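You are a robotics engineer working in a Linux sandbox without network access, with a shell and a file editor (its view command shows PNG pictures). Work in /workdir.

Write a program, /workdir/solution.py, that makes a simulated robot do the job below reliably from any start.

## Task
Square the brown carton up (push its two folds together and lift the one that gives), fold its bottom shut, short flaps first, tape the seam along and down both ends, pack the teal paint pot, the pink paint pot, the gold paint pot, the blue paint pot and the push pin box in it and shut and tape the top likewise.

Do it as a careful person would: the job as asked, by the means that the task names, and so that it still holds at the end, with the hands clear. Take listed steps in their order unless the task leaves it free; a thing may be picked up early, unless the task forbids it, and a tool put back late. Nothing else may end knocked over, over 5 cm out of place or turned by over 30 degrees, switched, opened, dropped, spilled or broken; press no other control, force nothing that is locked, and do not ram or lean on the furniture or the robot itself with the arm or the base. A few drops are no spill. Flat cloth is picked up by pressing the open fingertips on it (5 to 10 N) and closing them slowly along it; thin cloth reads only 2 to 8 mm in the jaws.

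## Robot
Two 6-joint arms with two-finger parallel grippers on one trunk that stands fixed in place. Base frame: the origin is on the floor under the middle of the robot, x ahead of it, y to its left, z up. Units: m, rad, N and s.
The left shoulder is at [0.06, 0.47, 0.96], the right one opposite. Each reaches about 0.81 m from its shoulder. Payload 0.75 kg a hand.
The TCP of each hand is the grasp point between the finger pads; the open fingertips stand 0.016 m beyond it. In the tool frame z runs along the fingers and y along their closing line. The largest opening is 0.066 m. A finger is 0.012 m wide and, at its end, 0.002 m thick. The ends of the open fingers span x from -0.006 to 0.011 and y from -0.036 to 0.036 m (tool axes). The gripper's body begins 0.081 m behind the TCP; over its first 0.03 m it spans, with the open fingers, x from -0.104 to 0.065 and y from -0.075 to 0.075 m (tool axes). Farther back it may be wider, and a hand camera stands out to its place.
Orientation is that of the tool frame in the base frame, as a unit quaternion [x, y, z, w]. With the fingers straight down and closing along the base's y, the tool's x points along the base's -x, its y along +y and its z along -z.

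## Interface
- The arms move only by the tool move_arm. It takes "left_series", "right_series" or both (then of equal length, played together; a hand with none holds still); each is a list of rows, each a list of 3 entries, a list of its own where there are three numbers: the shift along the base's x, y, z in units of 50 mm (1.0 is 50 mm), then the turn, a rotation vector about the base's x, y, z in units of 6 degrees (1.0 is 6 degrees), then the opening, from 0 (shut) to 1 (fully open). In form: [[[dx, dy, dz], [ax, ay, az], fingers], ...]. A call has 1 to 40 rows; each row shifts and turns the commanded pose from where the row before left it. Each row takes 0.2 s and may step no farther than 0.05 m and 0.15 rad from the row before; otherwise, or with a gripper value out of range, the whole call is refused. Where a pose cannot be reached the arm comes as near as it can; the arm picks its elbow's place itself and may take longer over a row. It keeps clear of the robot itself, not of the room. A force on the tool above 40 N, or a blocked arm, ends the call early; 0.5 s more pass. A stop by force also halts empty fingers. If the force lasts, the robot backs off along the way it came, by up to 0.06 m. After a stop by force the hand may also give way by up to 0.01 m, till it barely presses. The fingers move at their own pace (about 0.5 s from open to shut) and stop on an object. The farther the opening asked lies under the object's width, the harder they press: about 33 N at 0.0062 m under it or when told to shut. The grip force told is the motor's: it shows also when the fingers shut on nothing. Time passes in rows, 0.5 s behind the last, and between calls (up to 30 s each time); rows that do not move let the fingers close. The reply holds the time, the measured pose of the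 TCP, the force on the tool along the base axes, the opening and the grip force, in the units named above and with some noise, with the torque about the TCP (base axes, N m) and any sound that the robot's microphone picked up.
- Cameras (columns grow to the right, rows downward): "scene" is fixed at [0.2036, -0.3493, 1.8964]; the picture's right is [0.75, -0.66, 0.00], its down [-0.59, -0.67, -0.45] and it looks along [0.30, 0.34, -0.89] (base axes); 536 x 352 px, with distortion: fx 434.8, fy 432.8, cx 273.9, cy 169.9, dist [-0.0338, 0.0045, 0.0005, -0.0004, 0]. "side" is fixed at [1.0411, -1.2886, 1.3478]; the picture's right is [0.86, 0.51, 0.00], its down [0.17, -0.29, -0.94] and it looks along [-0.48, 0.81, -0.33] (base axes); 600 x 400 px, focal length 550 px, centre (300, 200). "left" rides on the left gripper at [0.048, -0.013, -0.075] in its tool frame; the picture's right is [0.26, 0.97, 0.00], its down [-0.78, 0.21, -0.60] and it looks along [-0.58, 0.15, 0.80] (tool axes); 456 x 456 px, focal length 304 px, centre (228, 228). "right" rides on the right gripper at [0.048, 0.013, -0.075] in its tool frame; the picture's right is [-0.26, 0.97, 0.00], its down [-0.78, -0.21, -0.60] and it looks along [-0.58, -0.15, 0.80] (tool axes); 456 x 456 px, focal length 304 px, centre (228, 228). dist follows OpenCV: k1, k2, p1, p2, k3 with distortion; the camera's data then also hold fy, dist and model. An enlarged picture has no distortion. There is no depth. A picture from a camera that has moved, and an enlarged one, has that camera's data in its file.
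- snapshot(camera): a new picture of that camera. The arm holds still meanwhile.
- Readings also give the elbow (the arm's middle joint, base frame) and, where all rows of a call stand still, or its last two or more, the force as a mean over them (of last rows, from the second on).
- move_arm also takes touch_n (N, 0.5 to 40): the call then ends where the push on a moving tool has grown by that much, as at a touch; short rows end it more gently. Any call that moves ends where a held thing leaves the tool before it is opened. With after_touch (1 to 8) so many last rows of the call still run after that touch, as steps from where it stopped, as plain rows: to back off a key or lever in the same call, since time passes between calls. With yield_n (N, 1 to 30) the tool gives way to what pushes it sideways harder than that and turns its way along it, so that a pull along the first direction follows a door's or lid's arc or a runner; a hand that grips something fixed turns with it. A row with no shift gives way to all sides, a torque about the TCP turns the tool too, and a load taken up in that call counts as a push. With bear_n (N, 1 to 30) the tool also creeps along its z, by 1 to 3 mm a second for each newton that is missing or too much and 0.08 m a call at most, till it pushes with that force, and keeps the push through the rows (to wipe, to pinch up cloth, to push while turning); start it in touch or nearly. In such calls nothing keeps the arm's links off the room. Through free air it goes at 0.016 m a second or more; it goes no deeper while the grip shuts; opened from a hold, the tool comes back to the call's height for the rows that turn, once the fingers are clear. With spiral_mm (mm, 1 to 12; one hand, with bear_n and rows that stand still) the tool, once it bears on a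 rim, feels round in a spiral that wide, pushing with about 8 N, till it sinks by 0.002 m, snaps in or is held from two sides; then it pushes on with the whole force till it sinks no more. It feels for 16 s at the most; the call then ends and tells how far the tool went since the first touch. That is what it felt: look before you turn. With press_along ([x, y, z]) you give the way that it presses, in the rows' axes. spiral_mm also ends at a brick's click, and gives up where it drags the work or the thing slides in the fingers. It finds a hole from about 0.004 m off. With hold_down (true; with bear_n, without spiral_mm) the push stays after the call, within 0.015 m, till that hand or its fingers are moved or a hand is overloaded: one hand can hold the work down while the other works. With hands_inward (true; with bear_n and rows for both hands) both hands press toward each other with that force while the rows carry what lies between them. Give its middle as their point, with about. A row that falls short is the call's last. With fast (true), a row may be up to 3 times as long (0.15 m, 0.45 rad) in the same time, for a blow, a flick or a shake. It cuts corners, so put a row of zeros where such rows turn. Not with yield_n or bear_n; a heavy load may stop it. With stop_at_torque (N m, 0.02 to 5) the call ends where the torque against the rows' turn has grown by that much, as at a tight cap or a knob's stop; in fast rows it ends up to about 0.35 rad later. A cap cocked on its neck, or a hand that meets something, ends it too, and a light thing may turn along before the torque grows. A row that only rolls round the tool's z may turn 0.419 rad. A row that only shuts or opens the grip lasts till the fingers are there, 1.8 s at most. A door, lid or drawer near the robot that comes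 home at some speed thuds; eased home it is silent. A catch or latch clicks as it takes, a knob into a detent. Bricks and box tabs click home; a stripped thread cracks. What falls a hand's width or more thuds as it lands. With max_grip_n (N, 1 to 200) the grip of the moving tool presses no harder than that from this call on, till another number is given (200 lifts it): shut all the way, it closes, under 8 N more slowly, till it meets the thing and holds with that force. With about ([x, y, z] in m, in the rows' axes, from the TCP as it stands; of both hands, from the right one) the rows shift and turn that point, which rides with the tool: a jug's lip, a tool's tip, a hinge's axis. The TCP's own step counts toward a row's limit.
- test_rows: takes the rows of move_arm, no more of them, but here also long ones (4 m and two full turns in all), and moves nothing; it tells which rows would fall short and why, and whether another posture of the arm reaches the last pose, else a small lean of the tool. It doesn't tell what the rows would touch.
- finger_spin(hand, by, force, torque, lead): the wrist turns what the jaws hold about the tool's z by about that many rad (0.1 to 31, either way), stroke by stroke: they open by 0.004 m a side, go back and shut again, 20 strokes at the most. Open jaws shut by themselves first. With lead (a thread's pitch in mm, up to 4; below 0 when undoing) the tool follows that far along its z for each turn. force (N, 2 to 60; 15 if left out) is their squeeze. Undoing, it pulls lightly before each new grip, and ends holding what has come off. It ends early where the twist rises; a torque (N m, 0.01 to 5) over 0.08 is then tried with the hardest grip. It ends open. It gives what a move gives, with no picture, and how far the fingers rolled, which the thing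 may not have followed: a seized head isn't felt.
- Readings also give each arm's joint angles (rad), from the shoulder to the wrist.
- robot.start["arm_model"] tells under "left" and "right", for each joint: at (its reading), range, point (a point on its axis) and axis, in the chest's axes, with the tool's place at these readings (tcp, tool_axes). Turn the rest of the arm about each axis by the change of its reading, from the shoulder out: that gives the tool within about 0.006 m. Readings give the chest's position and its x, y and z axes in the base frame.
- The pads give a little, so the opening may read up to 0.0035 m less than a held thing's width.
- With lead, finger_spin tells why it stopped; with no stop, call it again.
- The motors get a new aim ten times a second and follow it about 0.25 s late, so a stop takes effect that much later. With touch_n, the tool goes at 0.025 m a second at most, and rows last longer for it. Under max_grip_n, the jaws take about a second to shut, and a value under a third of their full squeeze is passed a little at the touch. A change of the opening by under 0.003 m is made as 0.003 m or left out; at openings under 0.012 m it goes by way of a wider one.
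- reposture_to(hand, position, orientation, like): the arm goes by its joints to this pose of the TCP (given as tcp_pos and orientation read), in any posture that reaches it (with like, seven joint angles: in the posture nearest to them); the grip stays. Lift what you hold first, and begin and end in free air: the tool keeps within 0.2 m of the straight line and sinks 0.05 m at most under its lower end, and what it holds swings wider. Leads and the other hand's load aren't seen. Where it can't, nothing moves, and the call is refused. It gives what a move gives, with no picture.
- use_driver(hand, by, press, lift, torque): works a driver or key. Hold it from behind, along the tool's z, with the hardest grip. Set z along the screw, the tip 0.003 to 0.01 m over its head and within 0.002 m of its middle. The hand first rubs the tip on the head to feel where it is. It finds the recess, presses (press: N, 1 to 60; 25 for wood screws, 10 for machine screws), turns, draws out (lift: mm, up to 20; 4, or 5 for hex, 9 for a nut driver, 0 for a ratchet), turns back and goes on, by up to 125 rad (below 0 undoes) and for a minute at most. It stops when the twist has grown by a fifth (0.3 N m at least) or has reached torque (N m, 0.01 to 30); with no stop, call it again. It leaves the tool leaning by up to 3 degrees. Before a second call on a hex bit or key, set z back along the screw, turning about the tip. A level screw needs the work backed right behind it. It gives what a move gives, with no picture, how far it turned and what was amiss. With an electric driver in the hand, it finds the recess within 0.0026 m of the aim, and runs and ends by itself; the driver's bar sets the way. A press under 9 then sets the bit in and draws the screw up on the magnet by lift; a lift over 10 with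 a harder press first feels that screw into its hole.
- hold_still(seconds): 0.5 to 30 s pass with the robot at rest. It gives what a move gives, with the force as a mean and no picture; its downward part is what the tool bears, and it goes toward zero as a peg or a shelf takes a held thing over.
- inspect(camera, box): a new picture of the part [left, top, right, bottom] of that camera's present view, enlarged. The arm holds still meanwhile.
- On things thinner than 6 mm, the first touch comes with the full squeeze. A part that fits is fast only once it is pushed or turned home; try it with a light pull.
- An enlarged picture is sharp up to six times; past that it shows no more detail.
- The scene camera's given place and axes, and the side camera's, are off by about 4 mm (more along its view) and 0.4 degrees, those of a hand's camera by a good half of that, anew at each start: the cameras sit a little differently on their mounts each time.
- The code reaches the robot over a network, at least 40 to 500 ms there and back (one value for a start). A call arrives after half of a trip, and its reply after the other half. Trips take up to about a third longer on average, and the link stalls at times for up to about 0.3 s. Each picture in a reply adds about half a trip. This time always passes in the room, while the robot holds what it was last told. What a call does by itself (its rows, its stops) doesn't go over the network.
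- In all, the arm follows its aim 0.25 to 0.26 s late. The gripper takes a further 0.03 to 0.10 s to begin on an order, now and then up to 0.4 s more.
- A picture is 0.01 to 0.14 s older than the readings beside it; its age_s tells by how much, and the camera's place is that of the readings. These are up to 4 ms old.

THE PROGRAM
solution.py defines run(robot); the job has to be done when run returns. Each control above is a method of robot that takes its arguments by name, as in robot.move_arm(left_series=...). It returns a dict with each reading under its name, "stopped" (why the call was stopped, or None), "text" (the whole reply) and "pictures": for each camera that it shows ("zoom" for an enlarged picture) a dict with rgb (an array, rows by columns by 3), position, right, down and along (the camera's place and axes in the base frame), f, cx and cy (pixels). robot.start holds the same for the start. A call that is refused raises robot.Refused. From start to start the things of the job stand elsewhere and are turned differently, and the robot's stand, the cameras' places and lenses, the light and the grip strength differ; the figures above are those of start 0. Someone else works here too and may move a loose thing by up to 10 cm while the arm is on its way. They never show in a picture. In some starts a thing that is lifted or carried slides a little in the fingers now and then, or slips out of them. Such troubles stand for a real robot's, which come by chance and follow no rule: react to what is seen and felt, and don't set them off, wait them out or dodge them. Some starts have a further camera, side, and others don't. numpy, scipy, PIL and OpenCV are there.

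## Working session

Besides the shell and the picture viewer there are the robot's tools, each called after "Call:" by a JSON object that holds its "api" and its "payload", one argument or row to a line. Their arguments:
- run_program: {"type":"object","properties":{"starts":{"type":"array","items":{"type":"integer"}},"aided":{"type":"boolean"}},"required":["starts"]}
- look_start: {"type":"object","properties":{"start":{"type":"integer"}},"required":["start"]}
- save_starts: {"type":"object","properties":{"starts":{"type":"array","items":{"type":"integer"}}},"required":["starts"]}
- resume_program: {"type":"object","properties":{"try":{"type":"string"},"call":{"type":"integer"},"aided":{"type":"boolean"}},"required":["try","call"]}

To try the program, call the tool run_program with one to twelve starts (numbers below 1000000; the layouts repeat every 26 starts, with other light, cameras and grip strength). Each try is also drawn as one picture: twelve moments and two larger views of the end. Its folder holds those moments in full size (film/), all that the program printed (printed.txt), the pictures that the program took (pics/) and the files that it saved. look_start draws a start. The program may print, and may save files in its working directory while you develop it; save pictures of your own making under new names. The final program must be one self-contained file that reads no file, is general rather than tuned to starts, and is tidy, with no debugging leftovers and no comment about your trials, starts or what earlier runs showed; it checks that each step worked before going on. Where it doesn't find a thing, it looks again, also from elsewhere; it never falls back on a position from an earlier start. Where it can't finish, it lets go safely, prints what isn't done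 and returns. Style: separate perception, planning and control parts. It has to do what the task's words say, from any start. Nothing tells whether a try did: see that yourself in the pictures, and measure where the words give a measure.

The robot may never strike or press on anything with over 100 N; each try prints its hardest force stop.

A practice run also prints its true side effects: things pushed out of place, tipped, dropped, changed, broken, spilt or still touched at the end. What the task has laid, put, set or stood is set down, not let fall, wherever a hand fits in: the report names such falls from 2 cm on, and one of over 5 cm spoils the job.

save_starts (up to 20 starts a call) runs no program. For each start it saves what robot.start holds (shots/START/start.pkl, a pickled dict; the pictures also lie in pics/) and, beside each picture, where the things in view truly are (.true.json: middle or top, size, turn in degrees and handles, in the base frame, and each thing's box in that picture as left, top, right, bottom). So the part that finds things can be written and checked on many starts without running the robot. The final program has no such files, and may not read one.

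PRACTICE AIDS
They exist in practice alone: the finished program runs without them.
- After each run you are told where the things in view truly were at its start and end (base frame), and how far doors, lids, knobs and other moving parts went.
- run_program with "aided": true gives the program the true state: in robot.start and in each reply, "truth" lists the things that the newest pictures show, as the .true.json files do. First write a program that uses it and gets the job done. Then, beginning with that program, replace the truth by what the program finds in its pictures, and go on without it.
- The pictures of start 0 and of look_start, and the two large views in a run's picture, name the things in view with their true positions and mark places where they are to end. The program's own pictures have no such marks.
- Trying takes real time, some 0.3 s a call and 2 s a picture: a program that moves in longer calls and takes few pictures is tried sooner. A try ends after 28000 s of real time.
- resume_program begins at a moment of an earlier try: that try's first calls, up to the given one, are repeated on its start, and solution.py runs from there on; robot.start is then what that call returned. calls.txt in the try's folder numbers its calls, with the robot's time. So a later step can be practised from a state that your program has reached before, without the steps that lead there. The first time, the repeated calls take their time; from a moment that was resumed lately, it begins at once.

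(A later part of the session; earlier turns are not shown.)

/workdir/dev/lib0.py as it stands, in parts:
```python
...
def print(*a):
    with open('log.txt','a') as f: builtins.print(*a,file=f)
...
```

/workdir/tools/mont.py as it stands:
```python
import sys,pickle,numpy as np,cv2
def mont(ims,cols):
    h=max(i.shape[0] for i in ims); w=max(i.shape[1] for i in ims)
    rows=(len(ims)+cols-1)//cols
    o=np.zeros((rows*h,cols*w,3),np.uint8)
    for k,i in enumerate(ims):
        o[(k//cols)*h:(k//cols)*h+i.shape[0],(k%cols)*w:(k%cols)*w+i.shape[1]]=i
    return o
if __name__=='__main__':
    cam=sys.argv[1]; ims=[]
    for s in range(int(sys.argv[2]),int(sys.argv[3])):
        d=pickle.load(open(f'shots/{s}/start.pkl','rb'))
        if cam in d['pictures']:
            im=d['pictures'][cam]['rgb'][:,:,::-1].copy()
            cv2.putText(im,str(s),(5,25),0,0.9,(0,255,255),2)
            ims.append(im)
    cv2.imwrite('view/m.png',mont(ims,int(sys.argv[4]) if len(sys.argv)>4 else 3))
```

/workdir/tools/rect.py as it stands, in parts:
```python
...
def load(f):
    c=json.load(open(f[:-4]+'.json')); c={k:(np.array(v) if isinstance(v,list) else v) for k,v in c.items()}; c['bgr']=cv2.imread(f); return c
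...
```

View /workdir/view/layouts.png

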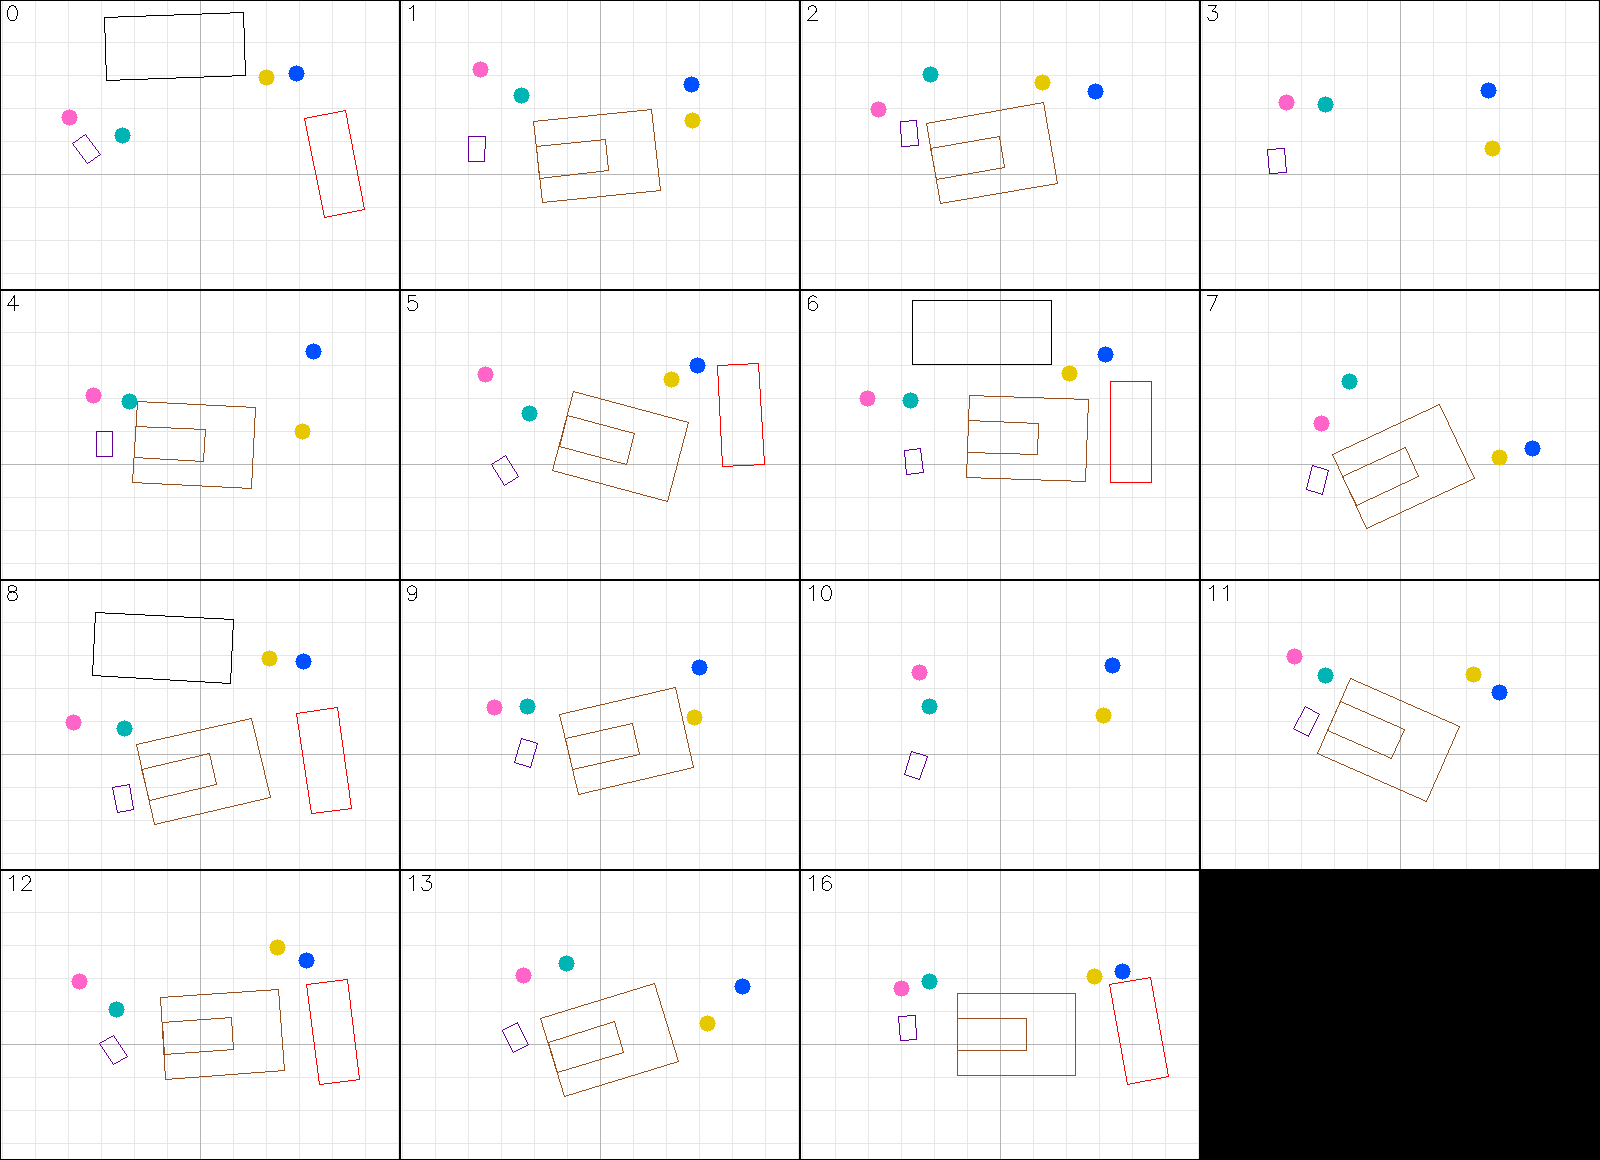

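```bash
cd /workdir; cat dev/lib0.py; cat dev/e7.py dev/e10.py dev/e13.py dev/e14.py
```

```text
import math, pickle
import numpy as np, cv2
from scipy.spatial.transform import Rotation as Rot
np.set_printoptions(precision=4,suppress=True,linewidth=200)
A=np.array
import builtins
def print(*a):
    with open('log.txt','a') as f: builtins.print(*a,file=f)
def unit(v): v=A(v,float); return v/np.linalg.norm(v)
def rv(v): return Rot.from_rotvec(v).as_matrix()
def logR(R): return Rot.from_matrix(R).as_rotvec()
def Rx(a): return rv([a,0,0])
def Ry(a): return rv([0,a,0])
def Rz(a): return rv([0,0,a])
rad=math.radians; deg=math.degrees
def tool(z,y=None,x=None):
    z=unit(z)
    if y is not None:
        y=unit(A(y,float)-z*np.dot(y,z)); x=np.cross(y,z)
    else:
        x=unit(A(x,float)-z*np.dot(x,z)); y=np.cross(z,x)
    return np.c_[x,y,z]
SH={'left':A([.06,.47,.96]),'right':A([.06,-.47,.96])}
LO=A([-3.054,-1.815,0.035,-3.054,-1.832,-3.054]); HI=A([3.054,1.221,3.106,3.054,2.199,3.054])
def canon(h,q7):
    s=-1 if h=='left' else 1
    return A([s*q7[0],q7[1],q7[3],s*q7[4],q7[5],s*q7[6]])
def uncanon(h,q):
    s=-1 if h=='left' else 1
    return [float(v) for v in (s*q[0],q[1],0,q[2],s*q[3],q[4],s*q[5])]
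def fk(h,q,full=False):
    R=Rz(q[0])@Ry(q[1]); e=SH[h]+R@[.06,0,.3]
    R=R@Ry(q[2]); w=e+R@[0,0,.3]
    R=R@Rz(q[3])@Ry(q[4])@Rz(q[5])
    p=w+R@[0,0,.2]
    return (p,R,e,w) if full else (p,R)
def wrap(a): return (a+np.pi)%(2*np.pi)-np.pi
def ik(h,p,R):
    w=A(p)-R[:,2]*.2-SH[h]
    q0=math.atan2(w[1],w[0]); r=math.hypot(w[0],w[1]); d=np.linalg.norm(w)
    l1=math.hypot(.06,.3); o=math.atan2(.06,.3)
    c=(d*d-l1*l1-.09)/(2*l1*.3)
    if abs(c)>1: return []
    b=math.acos(c)
    a=math.atan2(r,w[2])-math.atan2(.3*math.sin(b),l1+.3*math.cos(b))
    q1=a-o; q2=b+o
    M=(Rz(q0)@Ry(q1+q2)).T@R
    out=[]
    for s in (1,-1):
        q4=s*math.acos(np.clip(M[2,2],-1,1))
        q3=math.atan2(s*M[1,2],s*M[0,2]); q5=math.atan2(s*M[2,1],-s*M[2,0])
        q=A([q0,q1,q2,q3,q4,q5])
        if np.all(q>=LO) and np.all(q<=HI): out.append(q)
    return out
class Count:
    def __init__(s,r,b): s._r=r; s._b=b; s.start=r.start
    def __getattr__(s,n):
        f=getattr(s._r,n)
        def g(**kw):
            s._b.n+=1; r=f(**kw); s._b.take(r)
            if n!='move_arm' and 'heard' in r['text']: print('   TXT',n,[l for l in r['text'].split('\n') if 'heard' in l])
            return r
        return g
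class Bot:
    def __init__(s,robot,resume=None):
        s.r=Count(robot,s); s.log=[]; s.cmd={}; s.g={}; s.n=0; s.mem={}
        s.take(robot.start)
        if resume:
            import glob
            L=pickle.load(open(glob.glob(f'/workdir/runs/{resume[0]}*/calls.pkl')[0],'rb')); s.n=resume[1]
            s.log=[x for x in L if len(x)<4 or x[3]<=s.n]; x=s.log[-1]; s.take(x[1]); s.take(robot.start); s.cmd=dict(x[0])
            s.g=dict(x[4]) if len(x)>4 else {h:s.w[h]/.066 for h in SH}
            if len(x)>5: s.mem=x[5]; s.hold=s.mem.get('hold')
            st=pickle.load(open('/workdir/shots/%d/start.pkl'%resume[2],'rb'))
            for c in ('scene','side'): CAMS[c]=st['pictures'][c]
            return
        for h in SH:
            s.cmd[h]=(s.p[h].copy(),s.R[h].copy()); s.g[h]=1.0 if s.w[h]>0.06 else 0.0
    def take(s,r):
        s.last=r
        if 'left_tcp_pos' in r:
            s.p={h:A(r[h+'_tcp_pos']) for h in SH}
            s.q={h:canon(h,r[h+'_joint angles']) for h in SH}
            s.R={h:Rot.from_quat(r[h+'_orientation']).as_matrix() for h in SH}
            s.F={h:A(r[h+'_wrist_force']) for h in SH}
            s.w={h:r[h+'_width'] for h in SH}
        if 'truth' in r:
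            s.T={t['name'].replace('brown carton ','').replace('brown ',''):t for t in r['truth']}; s.TT={**getattr(s,'TT',{}),**s.T}
    def path(s,h,wps,v=.025,w=.12):
        """wps: list of (p,R,g)"""
        p,R=s.cmd[h]; g=s.g[h]; out=[]
        for wp in wps:
            P,Q,G=(list(wp)+[None,None])[:3]
            P=p if P is None else A(P,float); Q=R if Q is None else Q; G=g if G is None else G
            d=logR(Q@R.T); n=max(1,int(np.ceil(max(np.linalg.norm(P-p)/v,np.linalg.norm(d)/w))))
            for i in range(1,n+1): out.append((p+(P-p)*i/n,rv(d*i/n)@R,G))
            p,R,g=P,Q,G
        return out
    def play(s,paths,quiet=False,**kw):
        n=max(len(x) for x in paths.values())
        paths={h:x+[x[-1]]*(n-len(x)) for h,x in paths.items()}
        for h,x in paths.items():
            for i,(P,Q,G) in enumerate(x):
                if not ik(h,P,Q): raise RuntimeError(f'unreachable {h} row {i}/{len(x)} {P} z={Q[:,2]}')
        for a in range(0,n,40):
            args={}
            for h,x in paths.items():
                p,R=s.cmd[h]; rows=[]
                for P,Q,G in x[a:a+40]:
                    rows.append([((P-p)/.05).tolist(),(logR(Q@R.T)/rad(6)).tolist(),float(G)]); p,R=P,Q
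                args[h+'_series']=rows; s.cmd[h]=(p,R); s.g[h]=G
            r=s.r.move_arm(**args,**kw)
            if not quiet:
                for h in paths: s.show(h)
            short=[v for k,v in r.items() if 'out of reach' in k]
            if short and not r['stopped']: r['stopped']='SHORT '+str(short)
            if r['stopped']:
                print('   STOPPED',r['stopped'][:150])
                for h in paths: s.cmd[h]=(s.p[h].copy(),s.R[h].copy())
            s.log.append((dict(s.cmd),{k:v for k,v in r.items() if k not in('pictures','text')},kw,s.n,dict(s.g),dict(s.mem))); pickle.dump(s.log,open('calls.pkl','wb'))
            if r['stopped'] and 'touch_n' not in kw: raise RuntimeError('stopped')
            if r['stopped']: return r
            ex=[l for l in r['text'].split('\n') if not l.startswith(('left','right','clock','chest','stops so'))]
            if ex: print('   TXT',ex); s.heard=ex
        return r
    def qpath(s,h,p,R,g=None,dq=.1,branch=None):
        q0=min(ik(h,*s.cmd[h]) or [s.q[h]],key=lambda q:np.abs(q-s.q[h]).sum())
        sol=ik(h,p,R)
        if branch: sol=[q for q in sol if q[4]*branch>0]
        q1=min(sol,key=lambda q:np.abs(q-q0).sum())
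        print('   q',q0.round(2),'->',q1.round(2))
        g=s.g[h] if g is None else g
        n=int(np.ceil(max(np.abs(q1-q0).max()/dq,1)))
        while True:
            ps=[fk(h,q0+(q1-q0)*i/n) for i in range(n+1)]
            if all(np.linalg.norm(a[0]-c[0])<.03 and np.linalg.norm(logR(a[1]@c[1].T))<.13 for a,c in zip(ps,ps[1:])): break
            n+=1
        return [(a[0],a[1],g) for a in ps[1:]]
    def goq(s,h,p,R,g=None,dq=.1,branch=None,**kw): return s.play({h:s.qpath(h,p,R,g,dq,branch)},**kw)
    def repost(s,h,p,R,branch):
        q=[q for q in ik(h,p,R) if q[4]*branch>0][0]; print('   repost',q.round(2))
        s.r.reposture_to(hand=h,position=[float(v) for v in p],orientation=Rot.from_matrix(R).as_quat().tolist(),like=uncanon(h,q))
        s.cmd[h]=(A(p),R); s.show(h); print('   got',s.q[h].round(2))
        s.log.append((dict(s.cmd),{k:v for k,v in s.last.items() if k not in('pictures','text')},{},s.n,dict(s.g),dict(s.mem))); pickle.dump(s.log,open('calls.pkl','wb'))
    def show(s,h):
        f=lambda v:' '.join(f'{x:.0f}' for x in v)
        print(f'#{s.n} {h[0]} p',f(s.p[h]*1e3),'e',f((s.p[h]-s.cmd[h][0])*1e3),'|',f(np.degrees(logR(s.R[h]@s.cmd[h][1].T))),'F',f(s.F[h]),'w',round(s.w[h]*1e3,1))
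    def go(s,h,*wps,v=.025,w=.12,**kw):
        return s.play({h:s.path(h,wps,v,w)},**kw)
    def go2(s,L,Rr,v=.025,w=.12,**kw):
        return s.play({'left':s.path('left',L,v,w),'right':s.path('right',Rr,v,w)},**kw)
    def snap(s,cam):
        r=s.r.snapshot(camera=cam);  return r['pictures'][cam]
    def zoom(s,cam,c,rad_m):
        P=s.r.start['pictures'][cam] if cam not in CAMS else CAMS[cam]
        d=A(c)-P['position']; z=d@P['along']; u=P['cx']+P['f']*(d@P['right'])/z; v=P['cy']+P['f']*(d@P['down'])/z
        k=P['f']*rad_m/z; H,W=P['rgb'].shape[:2]
        r=s.r.inspect(camera=cam,box=[int(max(0,u-k)),int(max(0,v-k)),int(min(W,u+k)),int(min(H,v+k))])
        return r['pictures']['zoom']
    def truth(s,*names):
        for n,t in s.T.items():
            if not names or any(k in n for k in names): print('     ',n,{k:v for k,v in t.items() if k in('centre','top','yaw','tilt','now','axis','pivot','handles','size') or k not in ('name','moves','shut_open','foot_top_z')})
    def angles(s):
        print('   ANG',' '.join(n[0]+n.split()[1][0].upper()+f"={t['now']:.1f}" for n,t in sorted(s.T.items()) if 'now' in t), s.T.get('inside',{}).get('top'),s.T.get('inside',{}).get('yaw'))
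CAMS={}

def cframe(b):
    """carton frame from truth"""
    T=b.T; t=T['inside']; a=rad(t['yaw']); X=A([np.cos(a),np.sin(a),0]); Y=A([-np.sin(a),np.cos(a),0]); Z=A([0,0,1.])
    o=A(t['top'])+Y*.0421; o[2]=.74
    return o,X,Y,Z
def tip(p,R): return p-R[:,2]*.016

def gunframe(t):
    a=rad(t['yaw']); return A(t['centre']),Rz(a)
BETA=35; GRIP=A([-.042,-.0176,-.014]); ROLLER=A([.1415,-.0505,0])
G2T=np.diag([1.,-1,-1])   # tool axes in the gun frame
def gunpose(roller,m,phi):
    """TCP pose for the roller's middle at roller, moving along m, tilt phi (negative: handle leads)"""
    m=unit(m); dn=A([0,0,-1.]); gx=dn*np.cos(rad(phi))+m*np.sin(rad(phi)); gy=-m*np.cos(rad(phi))+dn*np.sin(rad(phi))
    G=np.c_[gx,gy,np.cross(gx,gy)]
    return A(roller)+G@(GRIP-ROLLER),G@G2T
def pickgun(b):
    c,G=gunframe(b.TT['red tape gun']); p=c+G@GRIP; R=G@G2T
    b.go('right',(p+[0,0,.12],R,1))
    b.go('right',(p+[0,0,.04],R,1))
    e=b.p['right']-b.cmd['right'][0]; e[2]=0
    b.go('right',(p-e+[0,0,.004],R,1),v=.012); b.go('right',(p-e-[0,0,.03],R,1),v=.004,touch_n=6)
    b.go('right',(None,None,0))
    b.go('right',(p+[0,0,.2],R,0),v=.02)
    return p,R
from scipy.optimize import least_squares
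def guntrue(b,G0=None):
    t=b.TT['red tape gun']; c=A(t['centre']); hd=A(t['handles'][0])-c
    if 'red tape gun' not in b.T: print('   (stale gun)')
    if G0 is None: G0=b.R["right"]@G2T@Ry(rad(BETA))
    def res(v):
        G=rv(v)@G0
        return np.r_[(G@[-.0931,-.0176,0]-hd)/.0006,(deg(math.acos(np.clip(G[2,2],-1,1)))-t['tilt'])/.4,wrap(math.atan2(G[1,0],G[0,0])-rad(t['yaw']))*math.hypot(G[0,0],G[1,0])/.006,v*.5]
    G=rv(least_squares(res,np.zeros(3)).x)@G0
    return c,G
def inhand(b,say=True):
    c,G=guntrue(b); p,R=b.p['right'],b.R['right']
    b.hold=(G.T@(p-c),G.T@R)
    if say: print('   inhand',(b.hold[0]*1e3).round(1),np.degrees(logR(b.hold[1]@G2T)).round(1),'roller',((c+G@ROLLER)*1e3).round(1),'axis',G[:,2].round(3),'gx',G[:,0].round(2))
    return c+G@ROLLER,G
def gunG(m,phi):
    m=unit(m); dn=A([0,0,-1.]); gx=dn*np.cos(rad(phi))+m*np.sin(rad(phi)); gy=-m*np.cos(rad(phi))+dn*np.sin(rad(phi))
    return np.c_[gx,gy,np.cross(gx,gy)]
def gp(b,roller,m,phi):
    G=gunG(m,phi)
    return A(roller)+G@(b.hold[0]-ROLLER),G@b.hold[1]

FLIP=np.diag([-1.,-1,1])
def track(h,poses,branch=1):
    qs=[]
    for p,R in poses:
        s=[q for q in ik(h,p,R) if q[4]*branch>0]
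        if not s: return None
        if qs and np.abs(s[0]-qs[-1]).max()>2: return None
        qs.append(s[0])
    return A(qs)
def report(h,poses):
    for f in (0,1):
        for br in (1,-1):
            q=track(h,[(p,R@FLIP if f else R) for p,R in poses],br)
            print('   flip',f,'branch',br,None if q is None else (q.min(0).round(2),q.max(0).round(2)))
def bestflip(h,poses,branch=1):
    c=[]
    for F in (np.eye(3),FLIP):
        q=track(h,[(p,R@F) for p,R in poses],branch)
        c.append((np.inf if q is None else np.abs(q[:,5]).max(),F))
    return min(c,key=lambda x:x[0])[1]
Z=A([0,0,1.]); ex=A([1,0,0.]); ey=A([0,1,0.])
def box(b,top=.914):
    t=b.T['inside']; a=t['yaw']; a=(a+90)%180-90
    L=Rz(rad(a))[:,0]; c=A(t['top']); c[2]=top
    return c,L,np.cross(Z,L)
class Gun:
    def __init__(s,b):
        s.b=b; b.snap('scene'); inhand(b); s.c,s.L,s.W=box(b); s.B=np.c_[s.L,s.W,Z]; s.e=np.zeros(3)
    def pose(s,l,z,psi,w=0):
        p,R=gp(s.b,s.c+s.L*l+Z*z+s.W*w,-s.L,psi); return p+s.e,R
    def to(s,*pts,v=.006,w=.08,**kw):
        s.b.go('right',*[s.pose(*p) for p in pts],v=v,w=w,**kw)
    def look(s,l=.08,z=0,r=.1,cam='side'):
        b=s.b; h=b.hold; b.zoom(cam,s.c+s.L*l+Z*z,r); r,G=inhand(b,False)
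        print('    roller',((r-s.c)@s.B*1e3).round(0),'axis',(G[:,2]@s.B).round(2),'psi',round(deg(math.atan2(-G[:,0]@s.L,-G[2,0]))),'hold',(b.hold[0]*1e3).round(0),np.degrees(logR(b.hold[1]@G2T)).round(0),'carton',((box(b)[0]-s.c)@s.B*1e3).round(0)[:2],b.T['inside']['yaw']); b.hold=h
        return (r-s.c)@s.B
def inplane(h,p,beta,y):
    u=A(p)-SH[h]; u[2]=0; return tool(-Z*np.cos(rad(beta))+unit(u)*np.sin(rad(beta)),y=y)
def pickgun2(b,beta=30,gx=-.046):
    c,G=gunframe(b.TT['red tape gun']); p=c+G@A([gx,-.0176,-.012]); R=inplane('right',p,beta,G[:,1])
    b.goq('right',p+[0,0,.19],R,.8,branch=1); print(b.q['right'])
    b.go('right',(p+[0,0,.04],R)); print(b.q['right'])
    e=b.p['right']-b.cmd['right'][0]; e[2]=0; p=p-e; R=inplane('right',p,beta,G[:,1])
    b.go('right',(p+[0,0,.004],R),v=.012); b.go('right',(p-[0,0,.035],R),v=.004,touch_n=6); print(b.q['right'])
    b.go('right',(None,None,0))
    b.go('right',(p+[0,0,.02],R,0),(p+[0,0,.22],R,0),v=.02); print(b.q['right'])
    return p,R
def pickgun3(b,beta=35,gx=-.046):
    c,G=gunframe(b.TT['red tape gun']); p=c+G@A([gx,-.0176,-.014]); R=G@G2T
    for k in (0,1,-1,2,-2,3,-3,4,-4):
        Q=rv(G[:,0]*rad(k))@R
        qs=[ik('right',p+Z*h,Q) for h in (0,.06,.12,.2)]
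        if all(qs) and all(abs(q[0][5])<3.02 and q[0][5]*qs[0][0][5]>0 for q in qs): R=Q; print('lean',k,qs[0][0]); break
    b.goq('right',p+[0,0,.12],R,.8,branch=1)
    b.go('right',(p+[0,0,.04],R))
    e=b.p['right']-b.cmd['right'][0]; e[2]=0; p=p-e
    b.go('right',(p-[0,0,.018],R),v=.008)
    b.go('right',(None,None,0),max_grip_n=10); p=b.p['right']
    nose=p+G@A([.19,0,-.016])
    b.go('right',*[(nose+rv(G[:,1]*rad(a))@(p-nose)+Z*.012,R) for a in np.linspace(0,beta,8)],v=.012)
    b.snap('side'); inhand(b)
    b.go('right',(None,None,0),(None,None,0),(None,None,0),max_grip_n=200)
    b.go('right',(b.cmd['right'][0]+Z*.1,),v=.012)
    b.snap('side'); inhand(b)
def seam(s,h=.109,r=.012):
    """point and normal (L,Z) of the roller's centre; s from the far edge's start (negative: far wall)"""
    q=np.pi/2*r
    if s<0: return A([h+r,s]),A([1.,0])
    if s<q: n=A([np.cos(s/r),np.sin(s/r)]); return A([h,0])+r*n,n
    s-=q
    if s<2*h: return A([h-s,r]),A([0,1.])
    s-=2*h
    if s<q: n=A([-np.sin(s/r),np.cos(s/r)]); return A([-h,0])+r*n,n
    return A([-h-r,q-s]),A([-1.,0])
def rollerat(g):
    b=g.b; G=b.R['right']@b.hold[1].T
    return (b.p['right']+G@(ROLLER-b.hold[0])-g.c)@g.B
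def stroke(g,ss,psi,press=.022,look=()):
    b=g.b
    for s in ss:
        P,n=seam(s); t=A([-n[1],n[0]]); g.bt=getattr(g,'bt',0)
        Q=P-n*press+t*g.bt
        g.to((Q[0],Q[1],psi(s)),v=.012,quiet=True); r=rollerat(g)
        d=P-r[[0,2]]; g.bt=np.clip(g.bt+.6*d@t,-.03,.035); g.e=g.e-g.W*r[1]*.7
        print(f'  #{b.n} s {s*1e3:.0f} r',(r*1e3).round(0),'bt',round(g.bt*1e3),'F',(b.F['right']@g.B).round(0),'w',round(b.w['right']*1e3,1),'q',np.degrees(b.q['right'][3:5]).round(0))
        if any(abs(s-x)<1e-4 for x in look): g.look(P[0]*.8,r=.12)
def run(robot):
    b=Bot(robot)
    for aL,aR,dzl,dzr in [(20,40,0,0),(28,35,0,.002),(5,30,0,.0)]:
        print('TRIAL',aL,aR,dzl,dzr)
        o,X,Y,Z=cframe(b); print(o,X)
        def C(x,y,z): return o+x*X+y*Y+z*Z
        def tl(a,D): return -Z*np.cos(rad(a))+D*np.sin(rad(a))
        RL=tool(tl(aL,X),y=Y); RR=tool(tl(-aR,X),y=-Y)
        b.go2([(tip(C(-.125,0,.06),RL),RL,.7)],[(tip(C(.275,0,.06),RR),RR,.7)],quiet=True)
        b.go2([(tip(C(-.125,0,.015),RL),RL,.7)],[(tip(C(.275,0,.015),RR),RR,.7)],quiet=True)
        b.go('left',(tip(C(-.125,0,-.015),RL),),v=.004,touch_n=6)
        b.go('right',(tip(C(.275,0,-.015),RR),),v=.004,touch_n=6)
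        zl=b.p['left'][2]; zr=b.p['right'][2]
        want={'left':tip(C(-.105,0,0),RL),'right':tip(C(.255,0,0),RR)}; want['left'][2]=zl+dzl-.001; want['right'][2]=zr+dzr
        RS={'left':RL,'right':RR}
        def step(dl,dr,g=.7,dz=0,quiet=False):
            n={}
            for h,d in (('left',dl),('right',dr)):
                e=want[h]-b.p[h]; e-=X*(e@X)
                n[h]=(b.cmd[h][0]+g*e+X*d+Z*dz-A([.4*abs(d),0,0])*(b.F[h]@X*np.sign(-d)>8),rv(.5*logR(RS[h]@b.R[h].T))@b.cmd[h][1])
            b.go2([n['left']],[n['right']],v=.004,quiet=quiet)
        step(0,0,0,-.003,True)
        step(.012,-.012,quiet=True)
        for i in range(10):
            step(.007,-.007,quiet=i<3)
            if abs(b.F['right']@X)>22 or b.T['left wall']['now']>4: break
        b.angles()
        for i in range(4):
            want['right'][2]+=.006
            step(.002,-.003,1); b.angles()
        b.zoom('side',C(-.105,0,.0),.05); b.zoom('side',C(.07,0,.05),.22)
        if b.T['left wall']['now']>5: break
        b.go2([(b.p['left']-X*.03,RL)],[(b.p['right']+X*.03-Z*.02,RR)],v=.01,quiet=True)
def run(robot):
    b=Bot(robot,('026',47,20))
    o=A([.442,.039,.74]); X=Rz(rad(-91))[:,0]; Y=Rz(rad(-91))[:,1]; Z=A([0,0,1.])
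    def C(x,y,z): return o+x*X+y*Y+z*Z
    p0,R0=b.cmd['right']
    def Rt(phi): return rv(-X*rad(phi))@R0
    b.go('right',(p0+Z*.1+Y*.02,),(p0+Z*.16+Y*.04,),v=.015); b.angles()
    b.zoom('side',C(.07,0,.1),.25)
    b.go('right',(p0+Z*.2+Y*.08,Rt(35)),(p0+Z*.18+Y*.13,Rt(70)),v=.015); b.angles()
    b.zoom('side',C(.07,0,.1),.25)
    b.go('right',(p0+Z*.125+Y*.13,Rt(70)),v=.008); b.angles()
    b.go('right',(None,None,1)); b.angles()
    b.zoom('side',C(.07,0,.1),.25); b.truth('carton','wall')
def run(robot):
    b=Bot(robot,('027',54,20))
    X=A([0,-1,0.]); Y=A([1,0,0.]); Z=A([0,0,1.])
    gl=A([.407,.043,.965]); gr=A([.407,-.168,.965])
    def pose(th,h,lean=12):
        u=X*np.cos(rad(th))+Y*np.sin(rad(th)); n=np.cross(Z,u)
        s=1 if h=='left' else 1
        return tool(-Z*np.cos(rad(lean))+u*np.sin(rad(lean)),y=n)
    F={}
    for h,g in (('left',gl),('right',gr)):
        ps=[(g,pose(t,h)) for t in (47,70,90,120,155)]
        report(h,ps); F[h]=bestflip(h,ps)
    P=lambda t,h:pose(t,h)@F[h]
    b.go('right',(b.p['right']+Z*.05+X*.02,))
    b.goq('right',gr+Z*.055,P(47,'right'),.6,branch=1)
    b.goq('left',gl+Z*.05+A([-.01,.01,0]),P(47,'left'),.6,branch=1)
    b.go2([(gl,)],[(gr,)],v=.01)
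    b.go2([(None,None,0)],[(None,None,0)]); b.angles()
    sh=A([-.01,.05,0])
    b.go2([(gl+sh+Z*.015,)],[(gr+sh+Z*.015,)],v=.01); b.angles()
    gl=gl+sh; gr=gr+sh
    def to(th):
        b.go2([(gl+Z*.003,P(th,'left'))],[(gr+Z*.003,P(th,'right'))],v=.015); b.angles()
    for mx,back in ((110,75),(135,85),(155,90)):
        to(mx)
        b.zoom('side',A([.4,0,.9]),.25)
        to(back)
        b.go2([(None,None,.6)],[(None,None,.6)],quiet=True); b.r.hold_still(seconds=1); b.angles()
        b.go2([(None,None,0)],[(None,None,0)],quiet=True)
    b.truth('carton','wall')
def run(robot):
    b=Bot(robot,('029',78,20))
    Z=A([0,0,1.]); c=A([.401,-.014,.908]); L=Rz(rad(2))[:,1]; W=Rz(rad(2))[:,0]
    b.go2([(None,None,.6)],[(None,None,.6)],quiet=True)
    b.go2([(b.p['left']+Z*.06,)],[(b.p['right']+Z*.06,)],quiet=True)
    def pose(s,a,r,lean,off=0):
        R=tool(-Z+W*np.tan(rad(12))-s*L*np.tan(rad(lean)),y=L)
        d=Z*np.cos(rad(a))-s*L*np.sin(rad(a)); n=Z*np.sin(rad(a))+s*L*np.cos(rad(a))
        return tip(c+s*L*.105+d*r+n*(.004+off)+W*.01,R),R,0
    def up(p,h): return (p[0]+Z*h,p[1],p[2])
    b.goq('left',*up(pose(1,0,.055,25,.02),.05),branch=1)
    b.goq('right',*up(pose(-1,0,.055,25,.02),.05),branch=1)
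    b.go2([pose(1,0,.055,25,.02)],[pose(-1,0,.055,25,.02)]); b.angles()
    def arc(*aa,r=.05):
        b.go2([pose(1,a,r,25-a/10) for a in aa],[pose(-1,a,r,25-a/10) for a in aa],v=.012); b.angles()
    arc(0,15,30); arc(45,60); arc(75,90)
    b.zoom('side',A([.4,0,.9]),.25)
    def rel():
        b.go2([up(pose(1,90,.05,16),.06)],[up(pose(-1,90,.05,16),.06)],quiet=True); b.angles()
    rel()
    arc(90,105,115,r=.045); rel()
    arc(90,110,125,135,r=.045); b.zoom('side',A([.4,0,.9]),.25); rel()
    arc(90,110,130,150,r=.045); b.zoom('side',A([.4,0,.9]),.25); rel()
    b.zoom('scene',A([.4,0,.9]),.2)
    b.truth('carton','wall')
```

```bash
cd /workdir; for e in 21 22 23 24 34 35 36; do echo "## e$e"; cat dev/e$e.py; done; cat tools/b.sh tools/f.sh tools/z.py tools/dry.py; head -c 1500 runs/066_start20/printed.txt
```

```text
## e21
def run(robot):
    b=Bot(robot,('035',112,20))
    Z=A([0,0,1.]); ex=A([1,0,0.]); ey=A([0,1,0.])
    c=A([.3765,.0035,.908])
    R=tool(-Z-ey*.1,x=-ey)
    def P(l,h,g=0): return tip(c+ex*(l-.004)+ey*.03+Z*h,R),R,g
    def pose(s,a,r,lean,off=0):
        R=tool(-Z-s*ey*np.tan(rad(lean)),x=-s*ey)
        d=Z*np.cos(rad(a))-s*ey*np.sin(rad(a)); n=Z*np.sin(rad(a))+s*ey*np.cos(rad(a))
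        return tip(c+Z*.004+s*ey*.077+d*r+n*(.004+off)-ex*.004,R),R,0
    def up(p,h): return (p[0]+Z*h,p[1],p[2])
    w=.057
    b.go('left',P(0,.05,w/.066))
    for h in (.015,.008,.001,-.006,-.013,-.02,-.027):
        b.go('left',P(0,h,w/.066),v=.006); b.angles()
        if w-b.w['left']>.0045:
            w-=.003; b.go('left',(None,None,w/.066)); b.angles()
    b.goq('right',*up(pose(-1,0,.055,55,.03),.03),branch=1)
    b.go('right',pose(-1,0,.055,55,.015))
    for a in (20,40,60):
        b.go('right',pose(-1,a,.05,55),v=.01); b.angles()
    b.zoom('side',c,.22); b.zoom('scene',c,.2)
    b.truth('carton','wall')
## e22
def run(robot):
    b=Bot(robot,('038',121,20))
    Z=A([0,0,1.]); ex=A([1,0,0.]); ey=A([0,1,0.])
    c=A([.3785,.002,.914]); L=Rz(rad(1.5))[:,0]; W=np.cross(Z,L)
    R0=tool(L*np.sin(rad(60))-Z*np.cos(rad(60)),y=W); hg=c-W*.077
    def B(a,back=0,F=np.eye(3)):
        Q=rv(-L*rad(a)); return hg+Q@(-L*.088+Z*.05-R0[:,2]*back),Q@R0@F
    ps=[B(a) for a in (0,20,40,60,75)]; report('right',ps); F=bestflip('right',ps); print(F.diagonal(),(R0@F)[:,0])
    b.goq('right',*B(0,.07,F),.5,branch=1)
    e=b.p['right']-b.cmd['right'][0]
    b.go('right',B(0,0,F),v=.012); b.go('right',(None,None,0)); b.angles()
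    for a in (20,40,60):
        b.go('right',B(a-10,0,F),B(a,0,F),v=.01); b.angles()
    b.zoom('side',c,.22); b.zoom('scene',c,.2)
    p,R=b.cmd['left']
    b.go('left',(p+Z*.012,R,.3)); b.go('left',(p+Z*.06,R,0),(p+Z*.11+ey*.04,tool(-Z-ey*.4,x=-ey),0)); b.angles()
    b.truth('carton','wall')
## e23
def run(robot):
    b=Bot(robot,('039',132,20))
    c=A([.3785,.002,.914]); L=Rz(rad(1.5))[:,0]; W=np.cross(Z,L)
    def B(s,a,back=0,dz=-.008):
        R0=tool(L*np.sin(rad(60))-Z*np.cos(rad(60)),y=W); hg=c+s*W*.077
        Q=rv(s*L*rad(a)); return hg+Q@(-L*.088+Z*.05-R0[:,2]*back)+Z*dz,Q@R0
    b.go('left',(b.cmd['left'][0]+A([-.03,.14,.04]),))
    b.go('right',B(-1,70),B(-1,82),v=.01); b.angles()
    b.r.hold_still(seconds=3)
    b.go('right',B(-1,65),B(-1,48),v=.01); b.angles(); b.go('right',(None,None,.55)); b.go('right',B(-1,48,.06)); b.angles()
    b.go('right',(b.cmd['right'][0]+A([-.02,-.05,.05]),),(b.cmd['right'][0]+A([.0,-.25,.05]),))
    c,L,W=box(b)
    report('left',[B(1,a) for a in (0,40,80)])
    b.goq('left',*B(1,0,.07),.55,branch=1)
    b.go('left',B(1,0),v=.012); b.go('left',(None,None,0)); b.angles()
    for a in (20,40,60,82):
        b.go('left',B(1,a-10),B(1,a),v=.01); b.angles()
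    b.r.hold_still(seconds=3)
    b.go('left',B(1,65),B(1,48),v=.01); b.angles(); b.go('left',(None,None,.55)); b.go('left',B(1,48,.06)); b.angles()
    b.zoom('side',c,.22)
    c,L,W=box(b)
    RL=tool(-Z+L*np.tan(rad(25)),y=W); p=c-L*.055
    b.go('left',(b.cmd['left'][0]+A([0,0,.05]),))
    b.goq('left',tip(p+Z*.08,RL),RL,1,branch=1)
    for h in (.03,.01,-.01,-.025):
        b.go('left',(tip(p+Z*h,RL),),v=.01); b.angles()
    b.zoom('side',c,.22); b.zoom('scene',c,.2)
    b.truth('carton','wall')
    b.goq('right',A([.38,-.44,.95]),tool(-Z,y=ey),1,branch=1)
    b.snap('scene'); b.truth('gun')
    pickgun(b); inhand(b); b.angles()
## e24
def run(robot):
    b=Bot(robot,('041',152,20))
    c=A([.387,.005,.914]); L=Rz(rad(3))[:,0]; W=np.cross(Z,L)
    def pose(s,a,r,lean,off=0):
        R=tool(-Z-s*W*np.tan(rad(lean)),x=-s*W)
        d=Z*np.cos(rad(a))-s*W*np.sin(rad(a)); n=Z*np.sin(rad(a))+s*W*np.cos(rad(a))
        return tip(c+s*W*.077+d*r+n*(.004+off)-ex*.004,R),R,0
    def up(p,h): return (p[0]+Z*h,p[1],p[2])
    b.goq('left',*up(pose(1,38,.05,35,.03),.04),branch=1)
    b.goq('right',*up(pose(-1,38,.05,35,.03),.04),branch=1)
    b.go2([pose(1,38,.05,35,.015)],[pose(-1,38,.05,35,.015)])
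    for a in (50,70,90,110,125):
        b.go2([pose(1,a,.05,35)],[pose(-1,a,.05,35)],v=.01); b.angles()
    b.r.hold_still(seconds=3)
    b.go2([pose(1,80,.05,35),pose(1,50,.05,35,.02),up(pose(1,50,.05,35,.02),.03)],[pose(-1,80,.05,35),pose(-1,50,.05,35,.02),up(pose(-1,50,.05,35,.02),.03)]); b.angles()
    b.goq('right',A([.38,-.44,.95]),tool(-Z,y=ey),1,branch=1)
    b.snap('scene'); b.truth('carton','wall')
    t=b.T['left wall']['centre']; u=b.T['right wall']['centre']; c=(A(t)+u)/2; c[2]=.914; L=unit(A(u)-t); W=np.cross(Z,L)
    RL=tool(-Z+L*np.tan(rad(25)),y=W); p=c-L*.055
    b.goq('left',tip(p+Z*.08,RL),RL,1,branch=1)
    b.go('left',(tip(p+Z*.05,RL),),v=.01); e=b.p['left']-b.cmd['left'][0]; e[2]=0; p=p-e
    for h in (.03,.01,-.01,-.025):
        b.go('left',(tip(p+Z*h,RL),),v=.01); b.angles()
    b.zoom('side',c,.22); b.zoom('scene',c,.2)
    b.truth('carton','wall')
    b.snap('scene'); b.truth('gun')
    pickgun(b); inhand(b); b.angles()
## e34
def rep(g,tag):
    b=g.b; r=rollerat(g)
    print(f'  #{b.n} {tag} r',(r*1e3).round(0),'cmd',(g.u*1e3).round(0),'F',(b.F['right']@g.B).round(0),'w',round(b.w['right']*1e3,1),'q',np.degrees(b.q['right'][3:5]).round(0)); return r
def mv(g,tag,psi,l=None,z=None,dl=0,dz=0,v=.008):
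    if l is not None: g.u[0]=l
    if z is not None: g.u[2]=z
    g.u+=[dl,0,dz]
    g.to((g.u[0],g.u[2],psi,g.u[1]),v=v,quiet=True); r=rep(g,tag); g.u[1]-=.7*(r[1]-g.w0); return r
def run(robot):
    b=Bot(robot,('058',193,20))
    g=Gun(b); g.w0=.003; p,R=b.cmd['right']; G=R@b.hold[1].T; g.u=(p+G@(ROLLER-b.hold[0])-g.c)@g.B; rep(g,'start')
    mv(g,'wall',0,l=.121-.03,dz=.012); r=mv(g,'wall',0,l=.121-.045); g.look(.1)
    l0=r[0]
    while r[0]>l0-.018 and r[2]<.025:
        r=mv(g,'up',-2,dz=.012 if r[2]<-.015 else .005)
    g.look(.1); g.look(.05,cam='scene')
    r=mv(g,'down',-2,z=.012-.012); r=mv(g,'down',-2,z=.012-.022)
    g.look(.1)
    for i in range(8):
        if r[0]>.05: r=mv(g,'top',-4,dl=-.012)
    g.look(.1); g.look(.05,cam='scene'); b.angles()
## e35
def rep(g,tag):
    b=g.b; r=rollerat(g)
    print(f'  #{b.n} {tag} r',(r*1e3).round(0),'cmd',(g.u*1e3).round(0),'F',(b.F['right']@g.B).round(0),'w',round(b.w['right']*1e3,1),'q',np.degrees(b.q['right'][3:5]).round(0)); return r
def mv(g,tag,psi,l=None,z=None,dl=0,dz=0,v=.008):
    if l is not None: g.u[0]=l
    if z is not None: g.u[2]=z
    g.u+=[dl,0,dz]
    g.to((g.u[0],g.u[2],psi,g.u[1]),v=v,quiet=True); r=rep(g,tag); g.u[1]-=.7*(r[1]-g.w0); return r
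def run(robot):
    b=Bot(robot,('062',213,20))
    g=Gun(b); g.w0=.003; p,R=b.cmd['right']; G=R@b.hold[1].T; g.u=(p+G@(ROLLER-b.hold[0])-g.c)@g.B; rep(g,'start')
    R=tool(-Z*.72-g.W*.6+g.L*.3,x=-g.W); p=b.cmd['left'][0]
    b.go('left',(p+Z*.07,),(p+Z*.07+g.W*.1,)); b.snap('side'); b.angles(); s=g.c+g.W*.062+g.L*.0
    b.goq('left',tip(s+Z*.04,R),R,0,branch=1); b.go('left',(tip(s-Z*.03,R),),v=.01); g.look(0,r=.16); b.angles()
    psi=lambda l: np.interp(l,[-.1,-.05,.04],[-45,-30,-5])
    r=rep(g,'top')
    for i in range(25):
        if r[2]<-.002 or r[0]<-.125: break
        r=mv(g,'top',psi(r[0]),dl=-.015 if r[0]>-.075 else -.006)
        if i==5: g.look(-.05,r=.14)
    g.look(-.08,r=.14); g.look(-.05,cam='scene',r=.16); b.angles()
## e36
def rep(g,tag):
    b=g.b; r=rollerat(g)
    print(f'  #{b.n} {tag} r',(r*1e3).round(0),'cmd',(g.u*1e3).round(0),'F',(b.F['right']@g.B).round(0),'w',round(b.w['right']*1e3,1),'q',np.degrees(b.q['right'][3:5]).round(0)); return r
def mv(g,tag,psi,l=None,z=None,dl=0,dz=0,v=.008):
    if l is not None: g.u[0]=l
    if z is not None: g.u[2]=z
    g.u+=[dl,0,dz]
    g.to((g.u[0],g.u[2],psi,g.u[1]),v=v,quiet=True); r=rep(g,tag); g.u[1]-=.7*(r[1]-g.w0); return r
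def run(robot):
    b=Bot(robot,('063',233,20))
    g=Gun(b); g.w0=.005; p,R=b.cmd['right']; G=R@b.hold[1].T; g.u=(p+G@(ROLLER-b.hold[0])-g.c)@g.B; rep(g,'start')
    r=mv(g,'edge',-66,l=-.108,z=.004); g.look(-.1,-.02)
    for l in (-.1,-.09,-.08,-.07): r=mv(g,'press',-68,l=l,dz=-.002)
    g.look(-.1,-.02)
    for i in range(10):
        if r[2]<-.042: break
        r=mv(g,'wall',-68,dz=-.01)
    g.look(-.1,-.04)
    for psi in (-58,-48,-40,-33,-26):
        r=mv(g,'cut',psi,dz=.002); g.look(-.1,-.04)
    for i in range(3): r=mv(g,'off',psi,dl=-.04)
    g.look(-.1,-.04); g.look(-.05,cam='scene',r=.2); b.angles()
#!/bin/bash
cd /workdir; cat dev/lib0.py "$@" > solution.py; python3 -m py_compile solution.py
#!/bin/bash
cd /workdir; tools/r.sh | sed 's/[bf]T=[-0-9.]* //g; s/[lr]T=[-0-9.]* //g; s/[br]W=[-0-9.]* //g'
import sys; sys.path.insert(0,'tools')
from mont import mont
import cv2,glob
# usage: z.py run pattern cols [scale] [from] [to]
run=sorted(glob.glob(f'runs/{sys.argv[1]}*'))[-1]
f=sorted(glob.glob(run+'/'+sys.argv[2]))
sc=float(sys.argv[4]) if len(sys.argv)>4 else 1
if len(sys.argv)>6: f=f[int(sys.argv[5]):int(sys.argv[6])]
elif len(sys.argv)>5: f=f[int(sys.argv[5]):]
print([x.split('/')[-1] for x in f])
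ims=[]
for x in f:
    im=cv2.resize(cv2.imread(x),None,fx=sc,fy=sc,interpolation=cv2.INTER_AREA)
    cv2.putText(im,x.split('/')[-1][:-4],(3,14),0,0.5,(0,255,255),1)
    ims.append(im)
import numpy as np
if not ims: ims=[np.zeros((20,20,3),"uint8")]
cv2.imwrite('view/m.png',mont(ims,int(sys.argv[3])))
"""dry run of an experiment: a fake robot that follows its commands exactly"""
import sys,os,pickle,glob,re,runpy,numpy as np
from scipy.spatial.transform import Rotation as Rot
os.makedirs('/tmp/dry',exist_ok=True); src=open('/workdir/solution.py').read(); os.chdir('/tmp/dry')
if os.path.exists('log.txt'): os.remove('log.txt')
G=runpy.run_path('/workdir/solution.py')
m=re.findall(r"Bot\(robot,\('(\d+)',(\d+),(\d+)\)",src)
st=pickle.load(open('/workdir/shots/%s/start.pkl'%(m[-1][2] if m else 20),'rb'))
import json
truth={t['name']:t for t in json.load(open('/workdir/shots/%s/pics/000_scene.true.json'%(m[-1][2] if m else 20)))['things']}
state=dict(st)
if m:
    for x in pickle.load(open(glob.glob(f'/workdir/runs/{m[-1][0]}*/calls.pkl')[0],'rb')):
        if len(x)<4 or x[3]<=int(m[-1][1]):
            state.update(x[1]); cmd=x[0]; truth.update({t['name']:t for t in x[1].get('truth',[])})
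    for h in cmd: state[h+'_tcp_pos']=cmd[h][0]; state[h+'_orientation']=Rot.from_matrix(cmd[h][1]).as_quat()
state.update(truth=list(truth.values()),stopped=None,text='')
for k in [k for k in state if 'out of reach' in k]: del state[k]
state['pictures']={**st['pictures'],'zoom':st['pictures']['scene']}
class Fake:
    start=dict(state)
    def move_arm(s,**kw):
        for h in ('left','right'):
            for i,(d,a,g) in enumerate(kw.get(h+'_series',[])):
                assert np.linalg.norm(d)<=1.0001 and np.linalg.norm(a)*np.pi/30<=.1501,'row too long'
                state[h+'_tcp_pos']=np.array(state[h+'_tcp_pos'])+np.array(d)*.05
                R=Rot.from_rotvec(np.array(a)*np.pi/30)*Rot.from_quat(state[h+'_orientation']); state[h+'_orientation']=R.as_quat()
                q0=G['canon'](h,state[h+'_joint angles'])
                q=min(G['ik'](h,state[h+'_tcp_pos'],R.as_matrix()),key=lambda q:np.abs(q-q0).sum())
                if np.abs(q-q0).max()>.7 and i: print('JUMP',h,i,q0.round(2),q.round(2))
                state[h+'_joint angles']=G['uncanon'](h,q); state[h+'_width']=g*.066
        return dict(state)
    def __getattr__(s,n): return lambda **kw: dict(state)
g=G['run'].__globals__
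def inhand(b,say=True):
    T=g['G2T']; b.hold=(np.array([-.05,-.0176,-.008]),g['Ry'](-np.radians(g['BETA']))@T); Gm=b.R['right']@b.hold[1].T
    return b.p['right']+Gm@(g['ROLLER']-b.hold[0]),Gm
g['inhand']=inhand
if len(sys.argv)>1: g['box']=lambda b,top=.914,v=[float(x) for x in sys.argv[1:]]:(np.array([v[0],v[1],top]),g['Rz'](np.radians(v[2]))[:,0],g['Rz'](np.radians(v[2]))[:,1])
G['run'](Fake()); print('dry ok')
```

```bash
cd /workdir; python - <<'EOF'
import json,glob
for f in sorted(glob.glob('shots/20/pics/*.true.json')):
    T=json.load(open(f))
    if 'side' in f:
        for t in T['things']: print({k:v for k,v in t.items() if k!='box'})
EOF
tail -3 runs/067_start20/calls.txt; ls -la --time-style=full-iso runs/067_start20 runs/067_start14 runs/067_start15 | grep -E "calib|solution"
```

```text
{'name': 'brown carton', 'centre': [0.43, 0.025, 0.742], 'size': [0.21, 0.096, 0.004], 'yaw': -90.0, 'tilt': 0, 'foot_top_z': [0.74, 0.743]}
{'name': 'teal paint pot', 'centre': [0.59, 0.215, 0.76], 'size': [0.051, 0.051, 0.04], 'yaw': -79.0, 'tilt': 0, 'foot_top_z': [0.74, 0.78]}
{'name': 'brown carton inside', 'top': [0.388, 0.025, 0.818], 'size': [0.198, 0.138], 'yaw': -90.0}
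{'name': 'pink paint pot', 'centre': [0.57, 0.3, 0.76], 'size': [0.051, 0.051, 0.04], 'yaw': -76.0, 'tilt': 0, 'foot_top_z': [0.74, 0.78]}
{'name': 'gold paint pot', 'centre': [0.605, -0.285, 0.76], 'size': [0.051, 0.051, 0.04], 'yaw': -99.0, 'tilt': 0, 'foot_top_z': [0.74, 0.78]}
{'name': 'blue paint pot', 'centre': [0.62, -0.37, 0.76], 'size': [0.051, 0.051, 0.04], 'yaw': -103.0, 'tilt': 0, 'foot_top_z': [0.74, 0.78]}
{'name': 'push pin box', 'centre': [0.45, 0.28, 0.757], 'size': [0.05, 0.075, 0.034], 'yaw': -87.0, 'tilt': 0, 'foot_top_z': [0.74, 0.774]}
{'name': 'brown carton back bottom flap', 'centre': [0.344, -0.125, 0.751], 'handles': [[0.314, -0.159, 0.751]], 'moves': 'turns', 'axis': [0.0, -1.0, 0.0], 'pivot': [0.382, -0.125, 0.751], 'now': 0.0, 'shut_open': [90.0, 0.0]}
{'name': 'brown carton back wall', 'centre': [0.43, -0.125, 0.751], 'moves': 'turns', 'axis': [-1.0, 0.0, 0.0], 'pivot': [0.43, -0.23, 0.749], 'now': 178.0, 'shut_open': [90.0, 0.0]}
{'name': 'brown carton front bottom flap', 'centre': [0.344, 0.025, 0.742], 'handles': [[0.314, 0.059, 0.742]], 'moves': 'turns', 'axis': [0.0, 1.0, 0.0], 'pivot': [0.382, 0.025, 0.742], 'now': 0.0, 'shut_open': [90.0, 0.0]}
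{'name': 'brown carton left bottom flap', 'centre': [0.348, 0.055, 0.748], 'handles': [[0.318, 0.031, 0.749]], 'moves': 'turns', 'axis': [0.0, -1.0, 0.03], 'pivot': [0.386, 0.055, 0.748], 'now': 0.0, 'shut_open': [90.0, 0.0]}
{'name': 'brown carton back top flap', 'centre': [0.516, -0.125, 0.751], 'handles': [[0.546, -0.125, 0.751]], 'moves': 'turns', 'axis': [0.0, 1.0, 0.0], 'pivot': [0.478, -0.125, 0.751], 'now': 0.0, 'shut_open': [90.0, 0.0]}
{'name': 'brown carton left wall', 'centre': [0.43, 0.055, 0.748], 'moves': 'turns', 'axis': [-1.0, 0.0, 0.0], 'pivot': [0.43, -0.02, 0.749], 'now': 2.0, 'shut_open': [90.0, 0.0]}
{'name': 'brown carton front top flap', 'centre': [0.516, 0.025, 0.742], 'handles': [[0.546, 0.025, 0.742]], 'moves': 'turns', 'axis': [0.0, -1.0, 0.0], 'pivot': [0.478, 0.025, 0.742], 'now': 0.0, 'shut_open': [90.0, 0.0]}
{'name': 'brown carton left top flap', 'centre': [0.512, 0.055, 0.748], 'handles': [[0.542, 0.055, 0.748]], 'moves': 'turns', 'axis': [0.0, 1.0, -0.03], 'pivot': [0.474, 0.055, 0.748], 'now': 0.0, 'shut_open': [90.0, 0.0]}
{'name': 'red tape gun', 'centre': [0.442, -0.421, 0.769], 'size': [0.307, 0.125, 0.058], 'yaw': 10.0, 'tilt': 0, 'foot_top_z': [0.74, 0.798], 'handles': [[0.353, -0.454, 0.769]]}
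156 608.8 s move_arm
157 609.1 s snapshot
158 617.0 s move_arm
-rw-r--r--  1 agent agent 38055845 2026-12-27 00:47:51.359552215 +0000 calib.pkl
-rw-r--r--  1 agent agent    21040 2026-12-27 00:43:44.645376416 +0000 solution.py
-rw-r--r--  1 agent agent 38055845 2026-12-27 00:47:47.275552020 +0000 calib.pkl
-rw-r--r--  1 agent agent    21040 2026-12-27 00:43:44.336009415 +0000 solution.py
-rw-r--r--  1 agent agent 38055845 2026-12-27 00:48:00.179552637 +0000 calib.pkl
-rw-r--r--  1 agent agent    21040 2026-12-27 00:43:44.484269796 +0000 solution.py
```

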